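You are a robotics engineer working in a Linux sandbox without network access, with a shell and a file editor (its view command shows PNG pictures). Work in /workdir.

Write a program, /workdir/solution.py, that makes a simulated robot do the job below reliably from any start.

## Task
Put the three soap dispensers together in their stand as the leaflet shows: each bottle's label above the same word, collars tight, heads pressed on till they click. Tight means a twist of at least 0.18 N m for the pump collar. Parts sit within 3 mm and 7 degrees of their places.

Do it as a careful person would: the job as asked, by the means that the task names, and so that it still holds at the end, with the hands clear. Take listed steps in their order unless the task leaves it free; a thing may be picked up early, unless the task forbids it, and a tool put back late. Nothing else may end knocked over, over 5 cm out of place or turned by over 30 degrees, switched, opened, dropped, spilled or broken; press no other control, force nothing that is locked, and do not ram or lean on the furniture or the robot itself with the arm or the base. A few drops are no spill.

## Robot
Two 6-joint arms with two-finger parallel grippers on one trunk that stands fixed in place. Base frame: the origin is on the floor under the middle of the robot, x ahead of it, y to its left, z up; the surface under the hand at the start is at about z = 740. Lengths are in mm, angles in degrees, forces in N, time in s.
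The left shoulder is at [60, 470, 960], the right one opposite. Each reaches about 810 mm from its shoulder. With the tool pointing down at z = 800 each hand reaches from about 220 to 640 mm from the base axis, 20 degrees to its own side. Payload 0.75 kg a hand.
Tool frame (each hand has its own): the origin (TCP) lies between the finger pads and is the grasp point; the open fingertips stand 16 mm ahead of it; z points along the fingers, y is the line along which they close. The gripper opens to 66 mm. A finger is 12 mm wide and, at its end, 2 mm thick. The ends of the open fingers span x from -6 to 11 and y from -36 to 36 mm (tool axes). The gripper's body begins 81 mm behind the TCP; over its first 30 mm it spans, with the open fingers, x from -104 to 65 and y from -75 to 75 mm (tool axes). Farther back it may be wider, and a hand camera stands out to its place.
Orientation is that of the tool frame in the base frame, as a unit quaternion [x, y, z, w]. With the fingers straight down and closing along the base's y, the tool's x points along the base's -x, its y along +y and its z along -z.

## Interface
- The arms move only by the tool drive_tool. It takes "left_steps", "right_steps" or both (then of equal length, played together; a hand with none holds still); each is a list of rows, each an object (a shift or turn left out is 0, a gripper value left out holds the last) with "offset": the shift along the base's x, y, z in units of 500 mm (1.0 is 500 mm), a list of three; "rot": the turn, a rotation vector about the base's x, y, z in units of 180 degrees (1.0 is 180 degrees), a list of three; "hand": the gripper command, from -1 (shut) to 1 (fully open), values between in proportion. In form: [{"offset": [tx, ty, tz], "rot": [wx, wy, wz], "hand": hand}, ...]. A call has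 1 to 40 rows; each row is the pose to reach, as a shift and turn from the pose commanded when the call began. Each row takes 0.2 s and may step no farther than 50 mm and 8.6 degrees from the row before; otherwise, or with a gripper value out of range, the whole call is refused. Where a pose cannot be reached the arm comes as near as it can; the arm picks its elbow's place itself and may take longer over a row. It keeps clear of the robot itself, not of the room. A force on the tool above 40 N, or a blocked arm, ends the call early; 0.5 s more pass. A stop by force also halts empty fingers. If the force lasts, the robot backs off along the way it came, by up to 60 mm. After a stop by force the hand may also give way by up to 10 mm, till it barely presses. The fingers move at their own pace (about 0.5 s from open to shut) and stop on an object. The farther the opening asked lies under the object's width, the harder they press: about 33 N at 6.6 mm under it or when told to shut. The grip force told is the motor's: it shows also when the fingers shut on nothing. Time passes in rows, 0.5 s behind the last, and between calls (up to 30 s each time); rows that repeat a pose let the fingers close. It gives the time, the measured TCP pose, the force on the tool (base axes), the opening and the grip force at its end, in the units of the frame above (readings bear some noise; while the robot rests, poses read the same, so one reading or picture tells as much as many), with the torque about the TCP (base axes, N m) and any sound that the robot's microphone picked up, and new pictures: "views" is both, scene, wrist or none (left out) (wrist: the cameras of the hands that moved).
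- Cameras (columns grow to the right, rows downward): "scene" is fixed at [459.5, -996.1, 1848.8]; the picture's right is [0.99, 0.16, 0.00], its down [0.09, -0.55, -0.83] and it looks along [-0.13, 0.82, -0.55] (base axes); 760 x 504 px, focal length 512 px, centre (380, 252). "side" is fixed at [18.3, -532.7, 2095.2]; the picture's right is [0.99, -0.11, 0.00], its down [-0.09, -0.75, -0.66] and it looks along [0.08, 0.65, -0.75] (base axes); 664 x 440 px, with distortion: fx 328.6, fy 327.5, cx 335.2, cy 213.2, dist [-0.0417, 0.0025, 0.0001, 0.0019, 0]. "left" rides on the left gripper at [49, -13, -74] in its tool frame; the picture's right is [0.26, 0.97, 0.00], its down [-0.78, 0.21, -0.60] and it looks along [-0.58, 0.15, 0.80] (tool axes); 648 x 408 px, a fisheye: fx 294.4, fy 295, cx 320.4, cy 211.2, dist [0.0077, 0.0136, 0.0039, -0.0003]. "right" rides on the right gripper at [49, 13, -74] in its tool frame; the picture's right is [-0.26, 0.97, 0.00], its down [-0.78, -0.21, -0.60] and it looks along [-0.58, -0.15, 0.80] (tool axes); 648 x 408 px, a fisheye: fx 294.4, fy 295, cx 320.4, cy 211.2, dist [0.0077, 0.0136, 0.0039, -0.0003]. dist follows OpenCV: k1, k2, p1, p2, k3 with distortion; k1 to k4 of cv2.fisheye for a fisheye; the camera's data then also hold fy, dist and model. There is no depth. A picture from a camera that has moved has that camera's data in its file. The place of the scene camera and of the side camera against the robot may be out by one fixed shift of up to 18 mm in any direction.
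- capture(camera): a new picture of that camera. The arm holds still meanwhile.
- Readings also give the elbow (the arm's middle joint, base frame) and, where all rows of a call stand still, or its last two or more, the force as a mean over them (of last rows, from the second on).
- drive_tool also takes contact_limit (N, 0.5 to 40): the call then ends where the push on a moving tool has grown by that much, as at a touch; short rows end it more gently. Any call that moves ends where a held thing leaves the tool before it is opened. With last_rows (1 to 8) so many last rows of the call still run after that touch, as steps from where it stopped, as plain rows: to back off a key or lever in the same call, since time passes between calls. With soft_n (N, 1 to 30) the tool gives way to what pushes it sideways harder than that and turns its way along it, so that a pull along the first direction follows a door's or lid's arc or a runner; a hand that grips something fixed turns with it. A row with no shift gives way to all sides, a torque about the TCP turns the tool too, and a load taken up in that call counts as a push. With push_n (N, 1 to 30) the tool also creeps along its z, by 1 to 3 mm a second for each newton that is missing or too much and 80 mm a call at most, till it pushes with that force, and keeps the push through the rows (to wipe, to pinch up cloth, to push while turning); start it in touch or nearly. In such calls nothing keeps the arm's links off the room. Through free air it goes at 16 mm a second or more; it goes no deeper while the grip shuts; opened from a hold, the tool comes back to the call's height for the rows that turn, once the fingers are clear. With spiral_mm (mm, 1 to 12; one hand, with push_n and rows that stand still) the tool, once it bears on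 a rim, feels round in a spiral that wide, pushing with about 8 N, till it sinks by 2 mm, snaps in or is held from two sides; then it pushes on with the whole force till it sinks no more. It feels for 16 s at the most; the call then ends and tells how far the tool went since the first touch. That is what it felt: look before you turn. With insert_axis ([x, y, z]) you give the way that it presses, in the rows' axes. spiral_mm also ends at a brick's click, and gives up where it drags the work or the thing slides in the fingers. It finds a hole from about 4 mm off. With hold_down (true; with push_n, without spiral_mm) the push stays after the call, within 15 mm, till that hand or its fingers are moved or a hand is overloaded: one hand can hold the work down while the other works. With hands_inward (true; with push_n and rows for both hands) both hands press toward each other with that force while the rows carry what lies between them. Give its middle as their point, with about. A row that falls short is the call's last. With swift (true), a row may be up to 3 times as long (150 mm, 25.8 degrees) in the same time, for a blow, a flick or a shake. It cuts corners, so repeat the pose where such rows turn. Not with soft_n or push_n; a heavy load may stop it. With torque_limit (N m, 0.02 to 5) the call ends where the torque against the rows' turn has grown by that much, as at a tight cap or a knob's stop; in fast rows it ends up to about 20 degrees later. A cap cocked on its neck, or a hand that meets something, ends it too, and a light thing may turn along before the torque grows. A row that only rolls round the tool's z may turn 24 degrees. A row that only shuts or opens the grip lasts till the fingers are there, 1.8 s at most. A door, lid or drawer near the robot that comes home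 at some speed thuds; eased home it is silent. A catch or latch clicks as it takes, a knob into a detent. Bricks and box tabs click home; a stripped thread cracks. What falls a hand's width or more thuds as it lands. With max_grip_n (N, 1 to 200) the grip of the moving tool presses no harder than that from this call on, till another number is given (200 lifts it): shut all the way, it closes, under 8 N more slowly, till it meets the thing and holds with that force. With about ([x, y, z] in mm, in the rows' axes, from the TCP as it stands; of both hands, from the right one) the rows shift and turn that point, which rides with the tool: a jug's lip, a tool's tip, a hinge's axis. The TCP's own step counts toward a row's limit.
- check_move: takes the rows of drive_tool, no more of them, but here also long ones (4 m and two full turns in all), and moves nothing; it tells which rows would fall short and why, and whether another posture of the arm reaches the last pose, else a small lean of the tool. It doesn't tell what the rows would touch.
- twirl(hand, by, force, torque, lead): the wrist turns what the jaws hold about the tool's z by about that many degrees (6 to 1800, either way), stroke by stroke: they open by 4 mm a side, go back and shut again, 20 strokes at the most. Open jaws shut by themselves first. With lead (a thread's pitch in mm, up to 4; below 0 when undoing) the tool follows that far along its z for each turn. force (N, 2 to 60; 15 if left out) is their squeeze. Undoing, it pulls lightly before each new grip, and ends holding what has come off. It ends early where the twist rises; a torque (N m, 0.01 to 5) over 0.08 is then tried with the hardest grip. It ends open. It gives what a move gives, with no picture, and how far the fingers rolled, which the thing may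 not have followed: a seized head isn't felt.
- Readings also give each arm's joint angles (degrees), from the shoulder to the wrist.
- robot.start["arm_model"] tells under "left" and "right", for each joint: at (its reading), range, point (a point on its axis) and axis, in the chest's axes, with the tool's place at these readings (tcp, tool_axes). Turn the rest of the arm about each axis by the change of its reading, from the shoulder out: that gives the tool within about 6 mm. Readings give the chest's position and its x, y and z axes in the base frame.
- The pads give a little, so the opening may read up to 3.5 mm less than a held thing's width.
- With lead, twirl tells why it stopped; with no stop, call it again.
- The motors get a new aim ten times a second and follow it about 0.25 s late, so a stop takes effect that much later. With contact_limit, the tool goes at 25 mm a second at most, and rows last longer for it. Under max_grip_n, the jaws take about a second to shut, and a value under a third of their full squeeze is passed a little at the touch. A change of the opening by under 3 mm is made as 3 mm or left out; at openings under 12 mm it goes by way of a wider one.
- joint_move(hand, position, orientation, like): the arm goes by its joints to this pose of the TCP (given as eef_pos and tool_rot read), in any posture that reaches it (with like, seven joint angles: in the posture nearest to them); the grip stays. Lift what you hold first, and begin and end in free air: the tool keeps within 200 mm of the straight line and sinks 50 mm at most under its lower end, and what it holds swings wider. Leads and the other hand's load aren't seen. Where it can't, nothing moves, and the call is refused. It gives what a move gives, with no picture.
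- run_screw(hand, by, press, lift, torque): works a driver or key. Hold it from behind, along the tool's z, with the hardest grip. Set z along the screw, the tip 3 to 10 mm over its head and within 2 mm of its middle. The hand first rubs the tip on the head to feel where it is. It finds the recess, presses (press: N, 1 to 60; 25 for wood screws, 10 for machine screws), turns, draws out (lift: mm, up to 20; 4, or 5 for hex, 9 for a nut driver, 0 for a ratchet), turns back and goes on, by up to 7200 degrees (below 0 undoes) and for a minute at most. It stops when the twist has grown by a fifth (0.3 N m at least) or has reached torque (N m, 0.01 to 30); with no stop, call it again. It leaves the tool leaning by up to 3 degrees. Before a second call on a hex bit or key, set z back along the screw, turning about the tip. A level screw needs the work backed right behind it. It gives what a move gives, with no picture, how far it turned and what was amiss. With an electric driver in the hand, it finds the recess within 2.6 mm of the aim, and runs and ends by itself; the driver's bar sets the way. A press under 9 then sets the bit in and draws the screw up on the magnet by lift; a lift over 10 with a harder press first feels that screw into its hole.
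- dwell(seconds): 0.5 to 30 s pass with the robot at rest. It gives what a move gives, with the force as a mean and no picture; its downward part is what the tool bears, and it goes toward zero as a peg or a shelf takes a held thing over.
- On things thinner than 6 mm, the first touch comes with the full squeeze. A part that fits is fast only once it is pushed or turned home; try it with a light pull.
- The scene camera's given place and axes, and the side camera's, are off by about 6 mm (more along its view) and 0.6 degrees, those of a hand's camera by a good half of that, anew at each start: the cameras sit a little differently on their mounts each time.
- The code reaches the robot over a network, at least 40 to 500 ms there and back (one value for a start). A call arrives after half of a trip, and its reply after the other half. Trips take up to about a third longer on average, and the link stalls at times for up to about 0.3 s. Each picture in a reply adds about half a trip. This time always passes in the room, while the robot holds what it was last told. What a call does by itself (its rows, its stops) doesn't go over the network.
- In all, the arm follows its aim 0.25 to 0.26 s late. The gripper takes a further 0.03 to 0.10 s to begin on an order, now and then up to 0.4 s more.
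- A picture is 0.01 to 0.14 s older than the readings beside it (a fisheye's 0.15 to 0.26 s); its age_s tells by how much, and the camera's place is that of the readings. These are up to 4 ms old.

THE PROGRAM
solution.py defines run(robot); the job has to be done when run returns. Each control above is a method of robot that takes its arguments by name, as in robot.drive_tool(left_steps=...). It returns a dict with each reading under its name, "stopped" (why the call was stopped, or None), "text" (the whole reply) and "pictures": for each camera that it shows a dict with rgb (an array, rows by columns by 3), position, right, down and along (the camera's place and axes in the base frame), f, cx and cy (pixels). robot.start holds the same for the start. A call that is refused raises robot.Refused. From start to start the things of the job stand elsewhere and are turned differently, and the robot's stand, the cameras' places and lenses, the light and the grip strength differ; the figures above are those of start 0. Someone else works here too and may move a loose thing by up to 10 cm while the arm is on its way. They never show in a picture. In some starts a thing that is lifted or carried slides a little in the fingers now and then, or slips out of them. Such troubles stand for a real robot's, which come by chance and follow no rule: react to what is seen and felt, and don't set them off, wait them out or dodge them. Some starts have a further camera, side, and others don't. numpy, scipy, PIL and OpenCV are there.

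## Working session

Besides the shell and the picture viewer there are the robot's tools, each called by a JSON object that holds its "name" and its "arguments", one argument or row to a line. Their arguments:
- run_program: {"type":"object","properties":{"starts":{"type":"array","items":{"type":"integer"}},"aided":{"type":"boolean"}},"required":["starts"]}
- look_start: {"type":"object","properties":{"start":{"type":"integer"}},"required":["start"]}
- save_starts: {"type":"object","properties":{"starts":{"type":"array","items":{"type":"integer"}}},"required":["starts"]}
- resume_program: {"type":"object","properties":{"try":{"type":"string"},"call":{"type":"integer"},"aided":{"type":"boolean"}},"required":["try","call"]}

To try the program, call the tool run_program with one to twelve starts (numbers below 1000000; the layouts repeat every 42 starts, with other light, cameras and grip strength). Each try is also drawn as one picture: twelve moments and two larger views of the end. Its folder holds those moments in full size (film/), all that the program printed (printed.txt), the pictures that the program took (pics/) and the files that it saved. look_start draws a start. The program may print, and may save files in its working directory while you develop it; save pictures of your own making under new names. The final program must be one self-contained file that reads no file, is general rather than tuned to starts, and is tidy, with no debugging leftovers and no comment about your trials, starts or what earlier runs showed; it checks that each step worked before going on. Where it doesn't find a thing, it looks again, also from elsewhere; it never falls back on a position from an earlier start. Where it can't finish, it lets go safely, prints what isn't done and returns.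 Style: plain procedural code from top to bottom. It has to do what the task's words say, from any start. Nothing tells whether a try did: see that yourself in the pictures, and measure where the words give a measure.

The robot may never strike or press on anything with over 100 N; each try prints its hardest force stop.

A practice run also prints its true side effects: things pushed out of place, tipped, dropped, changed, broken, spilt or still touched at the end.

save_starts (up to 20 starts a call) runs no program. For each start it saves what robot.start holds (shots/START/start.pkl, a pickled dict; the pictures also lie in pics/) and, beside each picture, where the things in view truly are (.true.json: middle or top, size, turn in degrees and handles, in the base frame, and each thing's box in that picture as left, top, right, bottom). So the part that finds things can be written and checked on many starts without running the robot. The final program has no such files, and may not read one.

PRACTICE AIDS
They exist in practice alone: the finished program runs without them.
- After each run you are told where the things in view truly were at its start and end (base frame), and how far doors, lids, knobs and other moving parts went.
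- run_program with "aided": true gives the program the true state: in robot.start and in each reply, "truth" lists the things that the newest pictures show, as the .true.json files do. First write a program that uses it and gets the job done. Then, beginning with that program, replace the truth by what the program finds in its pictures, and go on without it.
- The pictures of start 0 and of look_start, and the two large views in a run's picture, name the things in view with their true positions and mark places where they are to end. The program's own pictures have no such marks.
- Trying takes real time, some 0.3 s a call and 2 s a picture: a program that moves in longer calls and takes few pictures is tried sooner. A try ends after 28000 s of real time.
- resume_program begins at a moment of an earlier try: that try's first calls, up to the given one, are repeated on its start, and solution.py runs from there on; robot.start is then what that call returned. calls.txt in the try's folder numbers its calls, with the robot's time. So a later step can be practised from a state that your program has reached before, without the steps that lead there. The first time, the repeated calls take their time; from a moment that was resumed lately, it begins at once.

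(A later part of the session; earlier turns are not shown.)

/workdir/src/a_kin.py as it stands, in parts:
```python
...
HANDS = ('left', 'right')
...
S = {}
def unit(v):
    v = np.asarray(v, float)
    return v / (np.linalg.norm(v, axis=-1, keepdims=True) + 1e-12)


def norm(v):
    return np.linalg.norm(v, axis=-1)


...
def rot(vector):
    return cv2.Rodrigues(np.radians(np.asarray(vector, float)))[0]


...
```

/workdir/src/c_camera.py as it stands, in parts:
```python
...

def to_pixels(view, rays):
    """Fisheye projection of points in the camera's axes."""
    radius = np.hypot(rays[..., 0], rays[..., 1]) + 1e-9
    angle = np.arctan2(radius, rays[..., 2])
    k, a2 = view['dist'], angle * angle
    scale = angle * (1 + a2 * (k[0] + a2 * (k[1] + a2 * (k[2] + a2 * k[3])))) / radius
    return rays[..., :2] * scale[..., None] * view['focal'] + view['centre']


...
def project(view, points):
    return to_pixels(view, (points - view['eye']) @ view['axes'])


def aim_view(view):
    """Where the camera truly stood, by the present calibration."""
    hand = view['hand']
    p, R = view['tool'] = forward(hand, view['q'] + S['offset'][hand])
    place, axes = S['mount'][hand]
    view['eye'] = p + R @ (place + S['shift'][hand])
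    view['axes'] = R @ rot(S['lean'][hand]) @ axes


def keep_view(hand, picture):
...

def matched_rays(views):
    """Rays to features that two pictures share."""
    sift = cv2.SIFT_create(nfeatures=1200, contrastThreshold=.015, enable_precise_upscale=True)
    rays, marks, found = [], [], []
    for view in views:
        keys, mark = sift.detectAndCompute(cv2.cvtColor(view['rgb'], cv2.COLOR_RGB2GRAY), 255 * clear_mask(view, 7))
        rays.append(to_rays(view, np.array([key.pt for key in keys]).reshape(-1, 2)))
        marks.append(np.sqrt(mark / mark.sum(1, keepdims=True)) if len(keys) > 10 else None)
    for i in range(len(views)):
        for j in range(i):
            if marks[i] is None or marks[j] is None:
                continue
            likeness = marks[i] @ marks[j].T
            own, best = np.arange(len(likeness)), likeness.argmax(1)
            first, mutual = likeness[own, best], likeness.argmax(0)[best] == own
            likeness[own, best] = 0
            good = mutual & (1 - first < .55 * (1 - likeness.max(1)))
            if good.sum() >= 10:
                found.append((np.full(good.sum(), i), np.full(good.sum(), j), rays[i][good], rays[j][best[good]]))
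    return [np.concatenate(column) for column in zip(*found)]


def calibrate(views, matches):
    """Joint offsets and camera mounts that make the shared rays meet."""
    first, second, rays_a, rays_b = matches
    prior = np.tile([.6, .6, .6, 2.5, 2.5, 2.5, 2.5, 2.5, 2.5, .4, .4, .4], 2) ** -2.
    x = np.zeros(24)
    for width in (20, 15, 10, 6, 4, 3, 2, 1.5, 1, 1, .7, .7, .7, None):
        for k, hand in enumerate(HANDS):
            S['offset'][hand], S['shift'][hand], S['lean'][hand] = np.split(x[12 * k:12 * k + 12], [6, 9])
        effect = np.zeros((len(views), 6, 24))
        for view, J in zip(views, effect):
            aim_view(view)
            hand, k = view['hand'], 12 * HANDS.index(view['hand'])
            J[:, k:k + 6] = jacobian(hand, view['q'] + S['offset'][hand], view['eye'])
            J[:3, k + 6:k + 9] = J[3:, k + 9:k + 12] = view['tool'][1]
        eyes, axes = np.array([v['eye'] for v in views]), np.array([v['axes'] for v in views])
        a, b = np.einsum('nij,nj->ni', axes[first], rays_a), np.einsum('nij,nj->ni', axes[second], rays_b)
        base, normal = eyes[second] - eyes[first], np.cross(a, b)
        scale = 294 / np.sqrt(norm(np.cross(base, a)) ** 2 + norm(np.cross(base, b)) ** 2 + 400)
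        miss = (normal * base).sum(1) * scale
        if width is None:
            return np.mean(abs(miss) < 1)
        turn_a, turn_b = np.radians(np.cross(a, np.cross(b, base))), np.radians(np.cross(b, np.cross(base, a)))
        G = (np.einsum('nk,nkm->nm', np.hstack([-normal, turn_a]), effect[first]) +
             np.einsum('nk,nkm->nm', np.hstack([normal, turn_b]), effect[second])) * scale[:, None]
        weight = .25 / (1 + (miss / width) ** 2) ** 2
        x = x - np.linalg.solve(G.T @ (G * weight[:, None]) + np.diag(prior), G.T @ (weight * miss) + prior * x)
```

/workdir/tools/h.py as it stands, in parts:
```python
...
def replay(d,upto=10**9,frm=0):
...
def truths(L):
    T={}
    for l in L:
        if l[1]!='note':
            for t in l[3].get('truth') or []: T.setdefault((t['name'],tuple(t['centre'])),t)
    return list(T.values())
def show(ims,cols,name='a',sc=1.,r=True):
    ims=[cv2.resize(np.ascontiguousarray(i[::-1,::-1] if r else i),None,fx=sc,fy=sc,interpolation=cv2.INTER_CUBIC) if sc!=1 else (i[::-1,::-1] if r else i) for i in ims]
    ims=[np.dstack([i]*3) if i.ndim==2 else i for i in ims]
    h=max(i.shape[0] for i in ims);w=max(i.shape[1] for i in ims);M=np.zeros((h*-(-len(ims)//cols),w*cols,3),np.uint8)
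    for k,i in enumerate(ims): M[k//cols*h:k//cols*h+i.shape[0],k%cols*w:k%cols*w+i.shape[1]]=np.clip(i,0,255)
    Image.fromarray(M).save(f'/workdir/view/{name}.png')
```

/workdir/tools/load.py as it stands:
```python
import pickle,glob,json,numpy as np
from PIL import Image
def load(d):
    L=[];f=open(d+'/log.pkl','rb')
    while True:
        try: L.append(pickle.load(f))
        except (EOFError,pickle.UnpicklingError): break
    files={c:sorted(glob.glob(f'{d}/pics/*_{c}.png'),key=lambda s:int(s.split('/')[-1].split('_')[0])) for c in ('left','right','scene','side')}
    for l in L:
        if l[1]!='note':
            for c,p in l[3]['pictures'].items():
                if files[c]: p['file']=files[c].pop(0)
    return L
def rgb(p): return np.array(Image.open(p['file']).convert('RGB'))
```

```bash
cd /workdir; cat > /tmp/c.py <<'E'
exec(open('/workdir/tools/h.py').read())
C=pickle.load(open('/workdir/tools/cal008.pkl','rb'))
xs=np.arange(-45,65,1.);ys=np.arange(-4,36,.5);zs=np.arange(-90,22,1.)
G=np.stack(np.meshgrid(xs,ys,zs,indexing='ij'),-1).reshape(-1,3).astype(np.float32)
out=np.zeros(len(G));cnt=np.zeros(len(G))
for s in (0,3,5):
    d=f'runs/008_start{s}'; L,V=replay(d); S.update(C[d])
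    for v in V:
        if v['n']<10 or v['gap']==0: continue
        aim_view(v); g=cv2.GaussianBlur(v['rgb'].max(2),(0,0),.7); free=ndimage.binary_opening(g>125,iterations=1)
        for sg in (1,-1):
            P=G.copy(); P[:,1]=sg*(P[:,1]+v['gap']/2)
            uv=project(v,P@v['tool'][1].T+v['tool'][0]).round().astype(int); ok=(uv[:,0]>=0)&(uv[:,0]<648)&(uv[:,1]>=0)&(uv[:,1]<408)
            out[ok]+=free[uv[ok,1],uv[ok,0]]; cnt+=ok
occ=((out<0.12*cnt+.5)&(cnt>10)).reshape(len(xs),len(ys),len(zs))
np.save('/tmp/occ.npy',occ)
ims=[]
for yy in (0,1.5,3,6,10,15,20,25):
    k=np.argmin(abs(ys-yy)); im=np.kron(occ[:,k,:].T*200,np.ones((3,3))); im[::30]=90; im[:,15::30]=90; ims.append(np.pad(im,3,constant_values=255))
show(ims,4,r=False)
for z in (16,15,14,12,10,5,0,-5,-10,-15,-20,-25,-30,-35,-40,-45,-50):
    o=occ[:,:,np.argmin(abs(zs-z))]
    print(z,[(yy,(xs[o[:,np.argmin(abs(ys-yy))]][[0,-1]].tolist() if o[:,np.argmin(abs(ys-yy))].any() else None)) for yy in (-1,0,1,2,4,8,12)])
E
python /tmp/c.py
```

```text
16 [(-1, None), (0, None), (1, None), (2, [-4.0, 6.0]), (4, [-7.0, 5.0]), (8, [-14.0, 3.0]), (12, [-20.0, 1.0])]
15 [(-1, None), (0, None), (1, [0.0, 5.0]), (2, [-4.0, 6.0]), (4, [-8.0, 5.0]), (8, [-14.0, 4.0]), (12, [-20.0, 2.0])]
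14 [(-1, None), (0, None), (1, [-1.0, 7.0]), (2, [-4.0, 6.0]), (4, [-8.0, 6.0]), (8, [-15.0, 4.0]), (12, [-21.0, 2.0])]
12 [(-1, None), (0, None), (1, [-2.0, 7.0]), (2, [-4.0, 7.0]), (4, [-8.0, 6.0]), (8, [-15.0, 5.0]), (12, [-21.0, 3.0])]
10 [(-1, None), (0, None), (1, [-1.0, 8.0]), (2, [-5.0, 8.0]), (4, [-9.0, 7.0]), (8, [-15.0, 6.0]), (12, [-22.0, 4.0])]
5 [(-1, None), (0, None), (1, [0.0, 10.0]), (2, [-5.0, 9.0]), (4, [-10.0, 9.0]), (8, [-16.0, 7.0]), (12, [-23.0, 6.0])]
0 [(-1, None), (0, None), (1, [2.0, 11.0]), (2, [-5.0, 11.0]), (4, [-11.0, 11.0]), (8, [-18.0, 9.0]), (12, [-24.0, 8.0])]
-5 [(-1, None), (0, None), (1, [6.0, 10.0]), (2, [-4.0, 12.0]), (4, [-11.0, 12.0]), (8, [-19.0, 11.0]), (12, [-25.0, 9.0])]
-10 [(-1, None), (0, None), (1, None), (2, [-1.0, 14.0]), (4, [-12.0, 14.0]), (8, [-19.0, 13.0]), (12, [-26.0, 11.0])]
-15 [(-1, None), (0, None), (1, None), (2, [1.0, 15.0]), (4, [-13.0, 15.0]), (8, [-20.0, 14.0]), (12, [-27.0, 13.0])]
-20 [(-1, None), (0, None), (1, [15.0, 17.0]), (2, [10.0, 17.0]), (4, [-12.0, 17.0]), (8, [-21.0, 16.0]), (12, [-28.0, 15.0])]
-25 [(-1, None), (0, None), (1, [16.0, 19.0]), (2, [15.0, 18.0]), (4, [-12.0, 18.0]), (8, [-22.0, 18.0]), (12, [-29.0, 16.0])]
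-30 [(-1, None), (0, None), (1, [19.0, 20.0]), (2, [15.0, 20.0]), (4, [-8.0, 19.0]), (8, [-23.0, 19.0]), (12, [-30.0, 18.0])]
-35 [(-1, None), (0, [21.0, 22.0]), (1, [19.0, 22.0]), (2, [18.0, 21.0]), (4, [-6.0, 21.0]), (8, [-24.0, 21.0]), (12, [-31.0, 20.0])]
-40 [(-1, None), (0, None), (1, [21.0, 23.0]), (2, [17.0, 23.0]), (4, [0.0, 22.0]), (8, [-24.0, 22.0]), (12, [-32.0, 21.0])]
-45 [(-1, [25.0, 25.0]), (0, None), (1, [24.0, 24.0]), (2, [18.0, 25.0]), (4, [16.0, 24.0]), (8, [-25.0, 24.0]), (12, [-33.0, 64.0])]
-50 [(-1, None), (0, [25.0, 26.0]), (1, [24.0, 26.0]), (2, [21.0, 26.0]), (4, [21.0, 26.0]), (8, [-26.0, 60.0]), (12, [-33.0, 60.0])]
```

View /workdir/view/a.png

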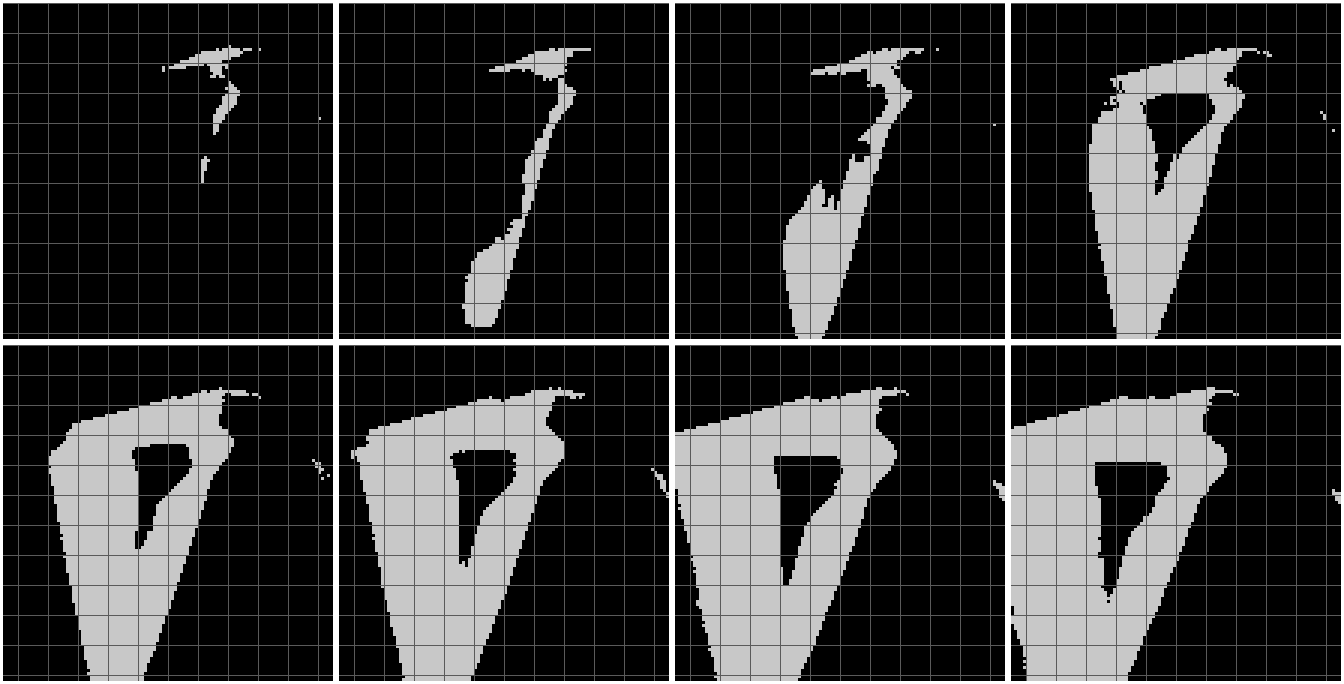

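```bash
cd /workdir; cat > /tmp/c.py <<'E'
exec(open('/workdir/tools/h.py').read())
from scipy.optimize import least_squares
C=pickle.load(open('/workdir/tools/cal008.pkl','rb'))
I=[]
for d in C:
    L,V=replay(d); S.update(C[d])
    for h in HANDS:
        Vs=[v for v in V if v['n']<10 and v['hand']==h]; g=np.mean([v['rgb'].mean(2) for v in Vs],0)
        cam=dict(d=d,h=h,place=S['mount'][h][0]+S['shift'][h],axes=rot(S['lean'][h])@S['mount'][h][1],v=Vs[0])
        I.append((cam,66.,g))
        if d[-6:] in('start0','start3','start5'):
            for v in V:
                if v['n']>10 and v['hand']==h and 10<v['gap']<60: I.append((cam,v['gap'],v['rgb'].mean(2)))
cams=[];[cams.append(c) for c,_,_ in I if not any(c is k for k in cams)]
# lines: far inner, near outer ; params x,y at z=16 and z=-30
P=np.array([[-1.5,0.5,-12,3.],[7,2,19,10.]])
def pts(P,k,sg,gap,z):
    t=(16-z)/46; return np.stack([P[k,0]+t*(P[k,2]-P[k,0]),sg*(gap/2+P[k,1]+t*(P[k,3]-P[k,1])),z],-1)
def pr(cam,sh,X): return to_pixels(cam['v'],(X-cam['place']-sh[:3])@(rot(sh[3:])@cam['axes']))
SH=np.zeros((len(cams),6)); z=np.linspace(12,-22,12)
for it,rng in enumerate((16,8,4,3)):
    E=[]
    for cam,gap,g in I:
        ci=[cam is k for k in cams].index(True)
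        for k in (0,1):
            for sg in (1,-1):
                uv=pr(cam,SH[ci],pts(P,k,sg,gap,z)); t=unit(np.gradient(uv,axis=0)); n=np.stack([t[:,1],-t[:,0]],1)
                o=pr(cam,SH[ci],pts(P,1-k,sg,gap,z)); n*=np.sign(((uv-o)*n).sum(1).mean())
                s=np.arange(-rng-1,rng+1.01,.25); q=uv[:,None]+s[None,:,None]*n[:,None]
                prof=ndimage.map_coordinates(g,[q[...,1],q[...,0]],order=1); gr=ndimage.gaussian_filter1d(prof,4,axis=1,order=1)
                b=gr.argmax(1); ok=(gr.max(1)>2.5)&(b>2)&(b<len(s)-3)
                E.append((ci,k,sg,gap,z[ok],(uv+s[b,None]*n)[ok],n[ok]))
    def res(x):
        P=x[:8].reshape(2,4);SH=x[8:].reshape(-1,6)
        r=[((pr(cams[ci],SH[ci],pts(P,k,sg,gap,zz))-u)*n).sum(1)/.6 for ci,k,sg,gap,zz,u,n in E]
        return np.concatenate(r+[(SH/[1,1,1.5,.1,.1,.1]).ravel()])
    sol=least_squares(res,np.r_[P.ravel(),SH.ravel()],loss='soft_l1',max_nfev=12); P=sol.x[:8].reshape(2,4);SH=sol.x[8:].reshape(-1,6)
    print(P.ravel(),np.median(abs(sol.fun))*.6,SH.std(0),SH.mean(0))
for c,s in zip(cams,SH): print(c['d'][-7:],c['h'],s[:3],C[c['d']]['shift'][c['h']]+s[:3])
ims=[]
for cam,gap,g in I[:6]:
    ci=[cam is k for k in cams].index(True); im=cv2.resize(np.dstack([g]*3).astype(np.uint8)[:300,100:560],None,fx=1.1,fy=1.1)
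    for k in (0,1):
        for sg in (1,-1):
            for u in pr(cam,SH[ci],pts(P,k,sg,gap,np.linspace(16,-48,17))): cv2.circle(im,tuple(((u-[100,0]+.5)*1.1-.5).round().astype(int)),1,(255,255*k,0),-1)
    ims.append(im)
show(ims,3)
E
python /tmp/c.py
```

```text
[ -1.64   0.18 -13.84   3.11   7.87   2.88  20.35  12.73] 0.49365226810827056 [0.36 0.24 0.24 0.23 0.44 0.26] [-0.01 -0.1  -0.06  0.05 -0.07  0.09]
[ -0.87  -0.08 -17.14   4.45   8.4    2.03  18.91  18.01] 0.12267908781295207 [0.74 0.64 1.43 0.06 0.08 0.24] [-0.02 -0.31 -0.07 -0.01  0.02  0.05]
[ -0.83  -0.11 -17.55   4.58   8.44   1.75  17.92  21.09] 0.11138989706194669 [0.78 0.63 1.46 0.05 0.05 0.19] [-0.01 -0.32 -0.04 -0.02  0.    0.04]
[ -0.83  -0.12 -17.57   4.59   8.45   1.78  17.73  21.69] 0.07122150089641832 [0.78 0.63 1.47 0.05 0.05 0.19] [-0.01 -0.32 -0.01 -0.02  0.    0.04]
_start0 left [-0.58 -0.04 -2.65] [-0.59  0.13 -2.94]
_start0 right [0.76 0.01 3.39] [ 2.76  4.65 -0.06]
_start1 left [0.35 0.47 0.71] [1.58 0.82 1.82]
_start1 right [-0.72  0.91 -0.84] [-0.77  2.38 -7.07]
start17 left [ 0.9  -0.35  2.01] [ 1.01 -0.75  5.15]
start17 right [-0.57 -1.02 -0.41] [ 0.48  1.86 -1.77]
start18 left [-0.6  -1.01  0.73] [ 1.11 -1.86 -1.53]
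start18 right [0.45 0.33 1.4 ] [-2.27 -2.12  1.08]
start21 left [-1.03 -0.35  0.21] [ 0.13 -3.48 -1.22]
start21 right [ 0.93 -0.51  1.36] [ 0.73 -0.05  0.56]
start28 left [ 0.21 -0.8  -2.12] [ 4.05  1.84 -5.89]
start28 right [ 0.42 -0.44  0.31] [ 6.65 -0.74 -3.09]
_start3 left [-0.91 -0.69 -1.18] [-1.86  0.85 -3.98]
_start3 right [ 1.43 -0.96  1.01] [-1.25  0.68 -1.01]
start32 left [-0.52 -0.57 -1.55] [ 2.06  3.64 -4.73]
start32 right [-1.42 -0.66 -2.55] [ 1.87  2.63 -7.66]
start36 left [-1.2  -1.26 -0.77] [ 1.39 -1.27 -5.25]
start36 right [ 0.93  0.25 -0.12] [-3.64  1.52  2.16]
start37 left [ 0.23  0.03 -0.75] [-1.72  6.23 -1.01]
start37 right [ 0.23 -0.67  0.6 ] [-2.99  2.63  0.34]
_start4 left [-0.26 -0.99 -1.54] [-1.4  -4.37 -1.19]
_start4 right [-0.73  1.3   0.99] [ 3.56 -2.74 -0.66]
_start5 left [ 0.63 -0.08 -0.14] [-3.28 -1.05  3.61]
_start5 right [ 0.78 -0.69  1.75] [-3.62 -0.97  4.54]
```

View /workdir/view/a.png

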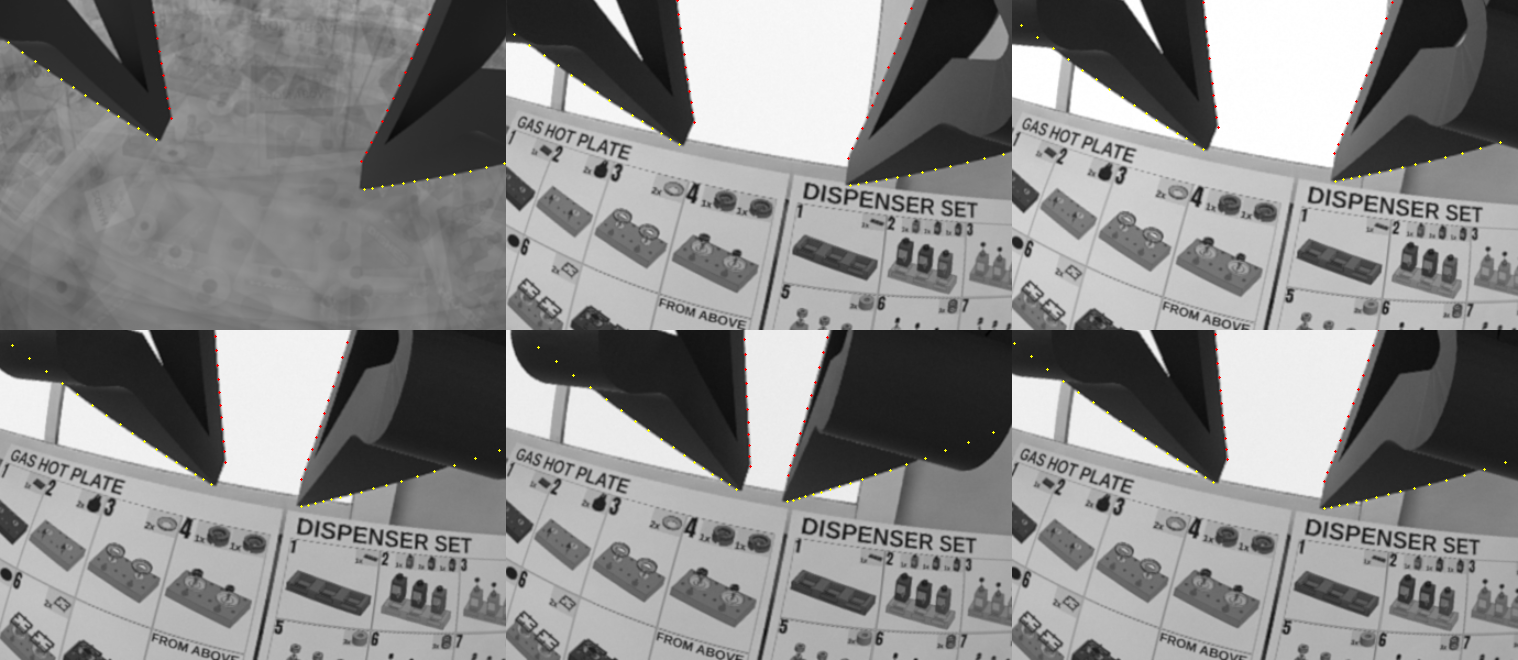

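```bash
cd /workdir; python - <<'E'
s=open('src/c_camera.py').read()
s=s.replace('''def to_pixels(view, rays):''','''# Corners of a finger (x, depth behind the pad, z in tool axes): at the tip, halfway up, at the knuckle, at the rail.
FINGER = np.array([[[-.83, -.12, 16], [8.45, 1.78, 16], [8.5, 0, 16], [-1, 2, 16]],
                   [[-17.57, 4.59, -30], [17.73, 21.69, -30], [20, 0, -30], [-12, 20, -30]],
                   [[-22, 4, -52], [30, 22, -52], [30, 0, -52], [-15, 22, -52]],
                   [[-12, 2, -62], [35, 21, -62], [35, 0, -62], [-12, 24, -62]],
                   [[-10, 2, -81], [28, 40, -81], [28, 0, -81], [-10, 40, -81]]])


def to_pixels(view, rays):''')
s=s.replace('''def matched_rays(views):''','''def on_tool(view, points):
    return points @ view['tool'][1].T + view['tool'][0]


def clear_mask(view, margin):
    """1 where neither a finger nor the lens's rim is in the way."""
    if 'hidden' not in view:
        hidden = np.zeros(view['rgb'].shape[:2], np.uint8)
        for side in (1, -1):
            corners = (FINGER + [0, view['gap'] / 2, 0]) * [1, side, 1]
            for low, high in zip(corners, corners[1:]):
                rings = np.linspace(low, high, 4)
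                for pair in zip(rings, rings[1:]):
                    outline = cv2.convexHull(project(view, on_tool(view, np.vstack(pair))).round().astype(np.int32))
                    cv2.fillConvexPoly(hidden, outline, 1)
        rows, columns = np.indices(hidden.shape)
        hidden[np.hypot(columns - view['centre'][0], rows - view['centre'][1]) > 318] = 1
        view['hidden'] = hidden
    return 1 - cv2.dilate(view['hidden'], np.ones((2 * margin + 1, 2 * margin + 1), np.uint8))


def sample(image, pixels):
    """The picture between its pixels, at a table of places."""
    pixels = pixels.astype(np.float32)
    return cv2.remap(image, pixels[..., 0], pixels[..., 1], cv2.INTER_LINEAR, borderMode=cv2.BORDER_REPLICATE)


def finger_misses(view, grey, span):
    """How far the fingers' outlines lie from where they are expected, and how the mount changes that."""
    lines = np.linspace(FINGER[0, :2], FINGER[1, :2], 15)[1:13].transpose(1, 0, 2) + [0, view['gap'] / 2, 0]
    points = on_tool(view, np.array([lines, lines * [1, -1, 1]]))
    pixels = project(view, points)
    normal = unit(np.gradient(pixels, axis=2))[..., ::-1] * [1, -1]
    normal *= np.sign(((pixels - pixels[:, ::-1]) * normal).sum((2, 3), keepdims=True))
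    points, pixels, normal = points.reshape(-1, 3), pixels.reshape(-1, 2), normal.reshape(-1, 2)
    steps = np.arange(-span, span + .1, .25)
    slope = ndimage.gaussian_filter1d(sample(grey, pixels[:, None] + steps[:, None] * normal[:, None]), 4, order=1)
    changes = [-np.broadcast_to(axis, points.shape) for axis in view['tool'][1].T]
    changes += [np.radians(np.cross(points - view['eye'], axis)) for axis in view['tool'][1].T]
    effect = np.array([((project(view, points + .1 * change) - pixels) * normal).sum(1) * 10 for change in changes])
    seen = slope.max(1) > 1.5
    return -steps[slope.argmax(1)][seen], effect.T[seen]


def matched_rays(views):''')
s=s.replace("prior = np.tile([.6, .6, .6, 2.5, 2.5, 2.5, 2.5, 2.5, 2.5, .4, .4, .4], 2) ** -2.","""prior = np.tile([1., .6, .6, 3.5, 2.5, 2.5, 3.5, 3.5, 3.5, .4, .4, .4], 2) ** -2.
    own = {hand: [view for view in views if view['hand'] == hand] for hand in HANDS}
    greys = {hand: np.mean([view['rgb'].mean(2, np.float32) for view in own[hand]], 0) for hand in HANDS}""")
s=s.replace("for width in (20, 15, 10, 6, 4, 3, 2, 1.5, 1, 1, .7, .7, .7, None):","for width in (30, 20, 15, 10, 6, 4, 3, 2, 1.5, 1.2, 1, 1, .8, .7, .7, .7, None):")
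s=s.replace("""        x = x - np.linalg.solve(G.T @ (G * weight[:, None]) + np.diag(prior), G.T @ (weight * miss) + prior * x)
""","""        H, g = G.T @ (G * weight[:, None]) + np.diag(prior), G.T @ (weight * miss) + prior * x
        for k, hand in enumerate(HANDS if width < 2.5 else ()):
            miss, G = finger_misses(own[hand][0], greys[hand], 5 * width ** 2 + 2)
            weight, mount = 6 / (1 + (miss / width ** 3) ** 2), slice(12 * k + 6, 12 * k + 12)
            H[mount, mount] += G.T @ (G * weight[:, None])
            g[mount] += G.T @ (weight * miss)
        x = x - np.linalg.solve(H, g)
""")
s=s.replace("""    view['axes'] = R @ rot(S['lean'][hand]) @ axes
""","""    view['axes'] = R @ rot(S['lean'][hand]) @ axes
    view.pop('hidden', None)
""")
open('src/c_camera.py','w').write(s)
E
cat > /tmp/c.py <<'E'
exec(open('/workdir/tools/h.py').read())
out={};ims=[]
for d in sorted(glob.glob('runs/008_start*')):
    L,V=replay(d); Vs=[v for v in V if v['n']<10]
    M=matched_rays(Vs); f=calibrate(Vs,M)
    fm=[np.abs(finger_misses([v for v in Vs if v['hand']==h][0],np.mean([v['rgb'].mean(2,np.float32) for v in Vs if v['hand']==h],0),5)[0]).mean() for h in HANDS]
    print(d[-7:],len(M[0]),'%.2f'%f,np.round(fm,2),*[np.r_[S['offset'][h],S['shift'][h],S['lean'][h]].round(1) for h in HANDS])
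    out[d]={k:S[k] for k in ('offset','shift','lean','mount')}
    if d[-6:] in('start0','start5'):
        for v in V:
            if (v['n'],v['hand']) in((3,'left'),(12,'right'),(14,'left')):
                aim_view(v); im=v['rgb'].copy(); m=clear_mask(v,0); im[(m-cv2.erode(m,np.ones((3,3))))>0]=(0,255,0); ims.append(im)
pickle.dump(out,open('/workdir/tools/cal008.pkl','wb')); show(ims,3,sc=.75)
E
python /tmp/c.py
```

```text
_start0 8281 0.61 [0.08 0.08] [-0.3  0.4  0.1 -2.   0.9 -0.3 -0.5  0.4 -3.1  0.1  0.1  0.2] [ 0.2  0.3 -0.1  2.3 -3.1  3.3  3.   4.9 -0.1  0.4 -0.6  0.2]
_start1 7915 0.61 [0.06 0.07] [-1.5 -0.1 -0.2  3.5  1.  -3.   1.6  0.8  1.9  0.2 -0.3 -0.1] [ 0.1 -0.1  0.3  0.4 -1.3 -0.5 -0.8  2.6 -7.1 -0.2 -0.   0.3]
start17 7252 0.61 [0.09 0.09] [-0.6  0.2 -0.5  0.7  0.9 -2.   1.1 -0.8  5.3  0.5 -0.3  0.1] [ 0.3  0.2 -0.6  0.4 -1.   3.1  0.5  1.8 -1.9  0.5 -0.   0.1]
start18 7786 0.61 [0.05 0.06] [-0.2  0.1  0.5  0.6  0.5  2.1  0.9 -2.2 -1.3 -0.3 -0.1 -0.4] [-0.4  0.3 -0.1  1.3  0.6 -1.5 -2.3 -2.2  1.3  0.3  0.3 -0.1]
start21 7445 0.61 [0.08 0.05] [-1.6 -0.1  0.4  2.5  1.7 -0.6  0.1 -3.6 -1.3  0.1  0.1 -0. ] [-0.1 -0.1  0.   2.3 -1.7  0.7  0.8 -0.1  0.6 -0.2  0.1 -0. ]
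start28 7672 0.59 [0.09 0.08] [-0.3  0.   0.1 -0.5  0.4 -0.3  3.9  1.8 -5.6  0.  -0.5  0. ] [ 0.8  0.1 -0.  -0.7 -2.1  1.6  6.7 -1.1 -3.   0.   0.1 -0.2]
_start3 8471 0.61 [0.09 0.07] [ 1.3  0.5 -0.3 -1.9 -1.7  1.8 -1.9  0.8 -4.  -0.  -0.1 -0. ] [-0.9  0.5 -0.5  0.8  1.8  0.3 -1.1  0.5 -0.7  0.  -0.3 -0.2]
start32 6681 0.60 [0.1  0.07] [-0.8  0.2 -0.3  3.6 -0.6 -4.3  2.   3.5 -4.8 -0.8 -0.1 -0.2] [-0.6  0.1 -0.1  0.1  0.8 -0.3  1.8  2.3 -8.  -0.  -0.  -0.3]
start36 7883 0.64 [0.08 0.08] [ 1.3  0.5  0.  -2.5  0.2 -0.8  1.4 -1.5 -5.2 -0.4 -0.1 -0.1] [ 2.1  0.8 -0.8 -6.8  2.9  0.3 -3.6  1.6  2.2 -0.1  0.1  0.2]
start37 6684 0.59 [0.09 0.07] [ 0.3  0.2 -0.  -1.2 -1.3 -0.  -1.8  6.4 -0.9 -0.1 -0.   0.2] [-0.9 -0.1  0.2  2.4 -1.4 -3.  -3.   2.6  0.4  0.1  0.2  0.2]
_start4 7005 0.58 [0.06 0.05] [-1.7 -0.1 -0.5  7.  -1.5  1.5 -1.4 -4.4 -1.4 -0.3 -0.   0.2] [-0.9 -0.1 -0.4  0.   2.1 -2.6  3.6 -2.4 -0.9 -0.2  0.   0.4]
_start5 7264 0.58 [0.06 0.09] [ 0.5  0.1 -0.1 -0.5 -1.4 -1.1 -3.3 -0.9  3.6  0.  -0.2 -0.2] [-0.3 -0.1  0.3 -0.5 -0.6  1.4 -3.7 -1.   4.7  0.1 -0.2  0.4]
```

View /workdir/view/a.png

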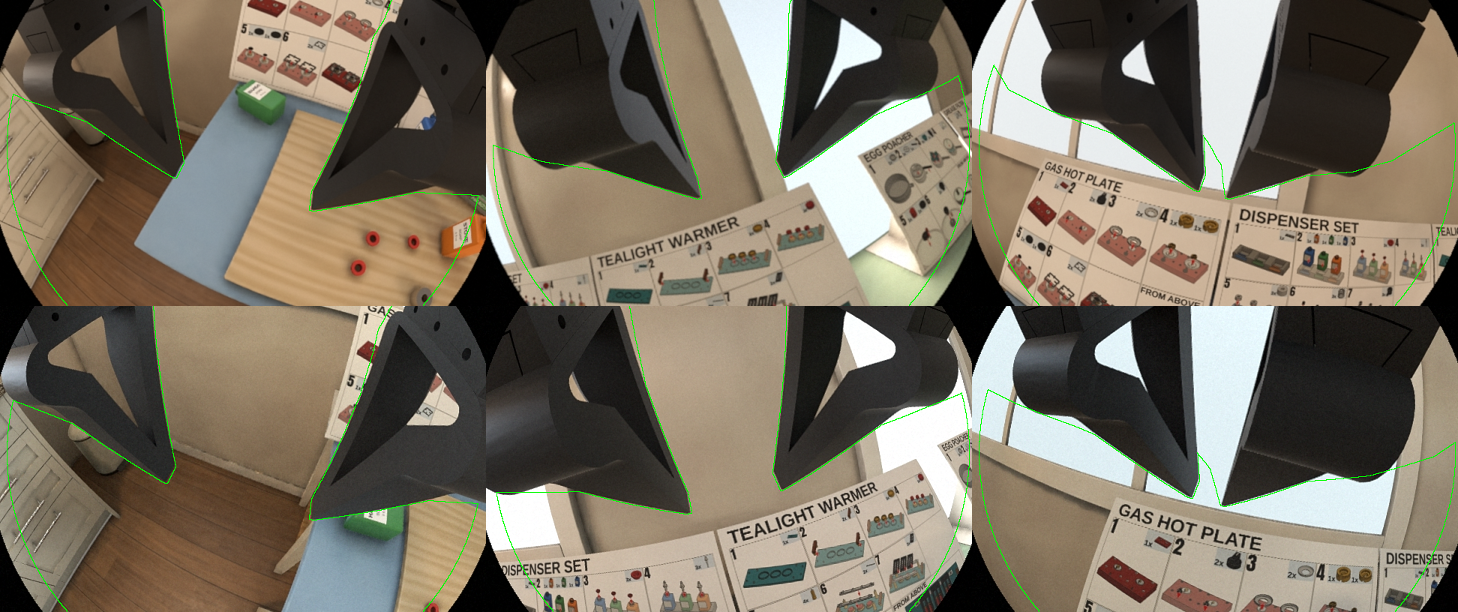

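```bash
cd /workdir; python - <<'E'
s=open('src/c_camera.py').read()
s=s.replace("""[[-22, 4, -52], [30, 22, -52], [30, 0, -52], [-15, 22, -52]],
                   [[-12, 2, -62], [35, 21, -62], [35, 0, -62], [-12, 24, -62]],
                   [[-10, 2, -81], [28, 40, -81], [28, 0, -81], [-10, 40, -81]]])""","""[[-22, 5, -51], [32.5, 22, -51], [32, 3, -51], [-15, 22, -51]],
                   [[-12, 5, -62], [37, 22, -62], [36, 4, -62], [-12, 24, -62]],
                   [[-10, 5, -81], [28, 40, -81], [28, 5, -81], [-10, 40, -81]]])""")
open('src/c_camera.py','w').write(s)
E
cat > /tmp/c.py <<'E'
exec(open('/workdir/tools/h.py').read())
C=pickle.load(open('/workdir/tools/cal008.pkl','rb')); ims=[]
for s in (0,3,5,36):
    d=f'runs/008_start{s}'; L,V=replay(d,9); S.update(C[d]); [aim_view(v) for v in V]
    i,j,a,b=matched_rays(V); E=np.array([v['eye'] for v in V]);A=np.array([v['axes'] for v in V])
    a=np.einsum('nij,nj->ni',A[i],a);b=np.einsum('nij,nj->ni',A[j],b);t=E[j]-E[i];n=np.cross(a,b);nn=(n*n).sum(1)
    u=(np.cross(t,b)*n).sum(1)/nn;w=(np.cross(t,a)*n).sum(1)/nn; P=E[i]+u[:,None]*a;Q=E[j]+w[:,None]*b
    ok=(norm(P-Q)<1)&(nn>.03)&(u>50)&(w>50); P=P[ok]
    im=np.full((330,760+330,3),255,np.uint8)
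    for p in P:
        c=(0,0,255) if p[2]<770 else (0,160,0) if p[2]<870 else (255,0,0)
        cv2.circle(im,(int((900-p[1])/2),int((860-p[0])/2)),1,c,-1)
        if -300<p[1]<700: cv2.circle(im,(760+int((p[0]-560)),int((1040-p[2]))),1,c,-1)
    for x in range(300,900,100): cv2.line(im,(0,(860-x)//2),(750,(860-x)//2),(200,200,200)); cv2.putText(im,str(x),(0,(860-x)//2),0,.4,0)
    for x in (600,700,800): cv2.line(im,(760+x-560,0),(760+x-560,330),(200,200,200))
    for z in (740,840,940): cv2.line(im,(760,1040-z),(1090,1040-z),(200,200,200))
    for t in truths(L): cv2.circle(im,(int((900-t['centre'][1])/2),int((860-t['centre'][0])/2)),6,(0,0,0),1)
    ims.append(im)
show(ims,1,r=False)
E
python /tmp/c.py
```

```text
(no output)
```

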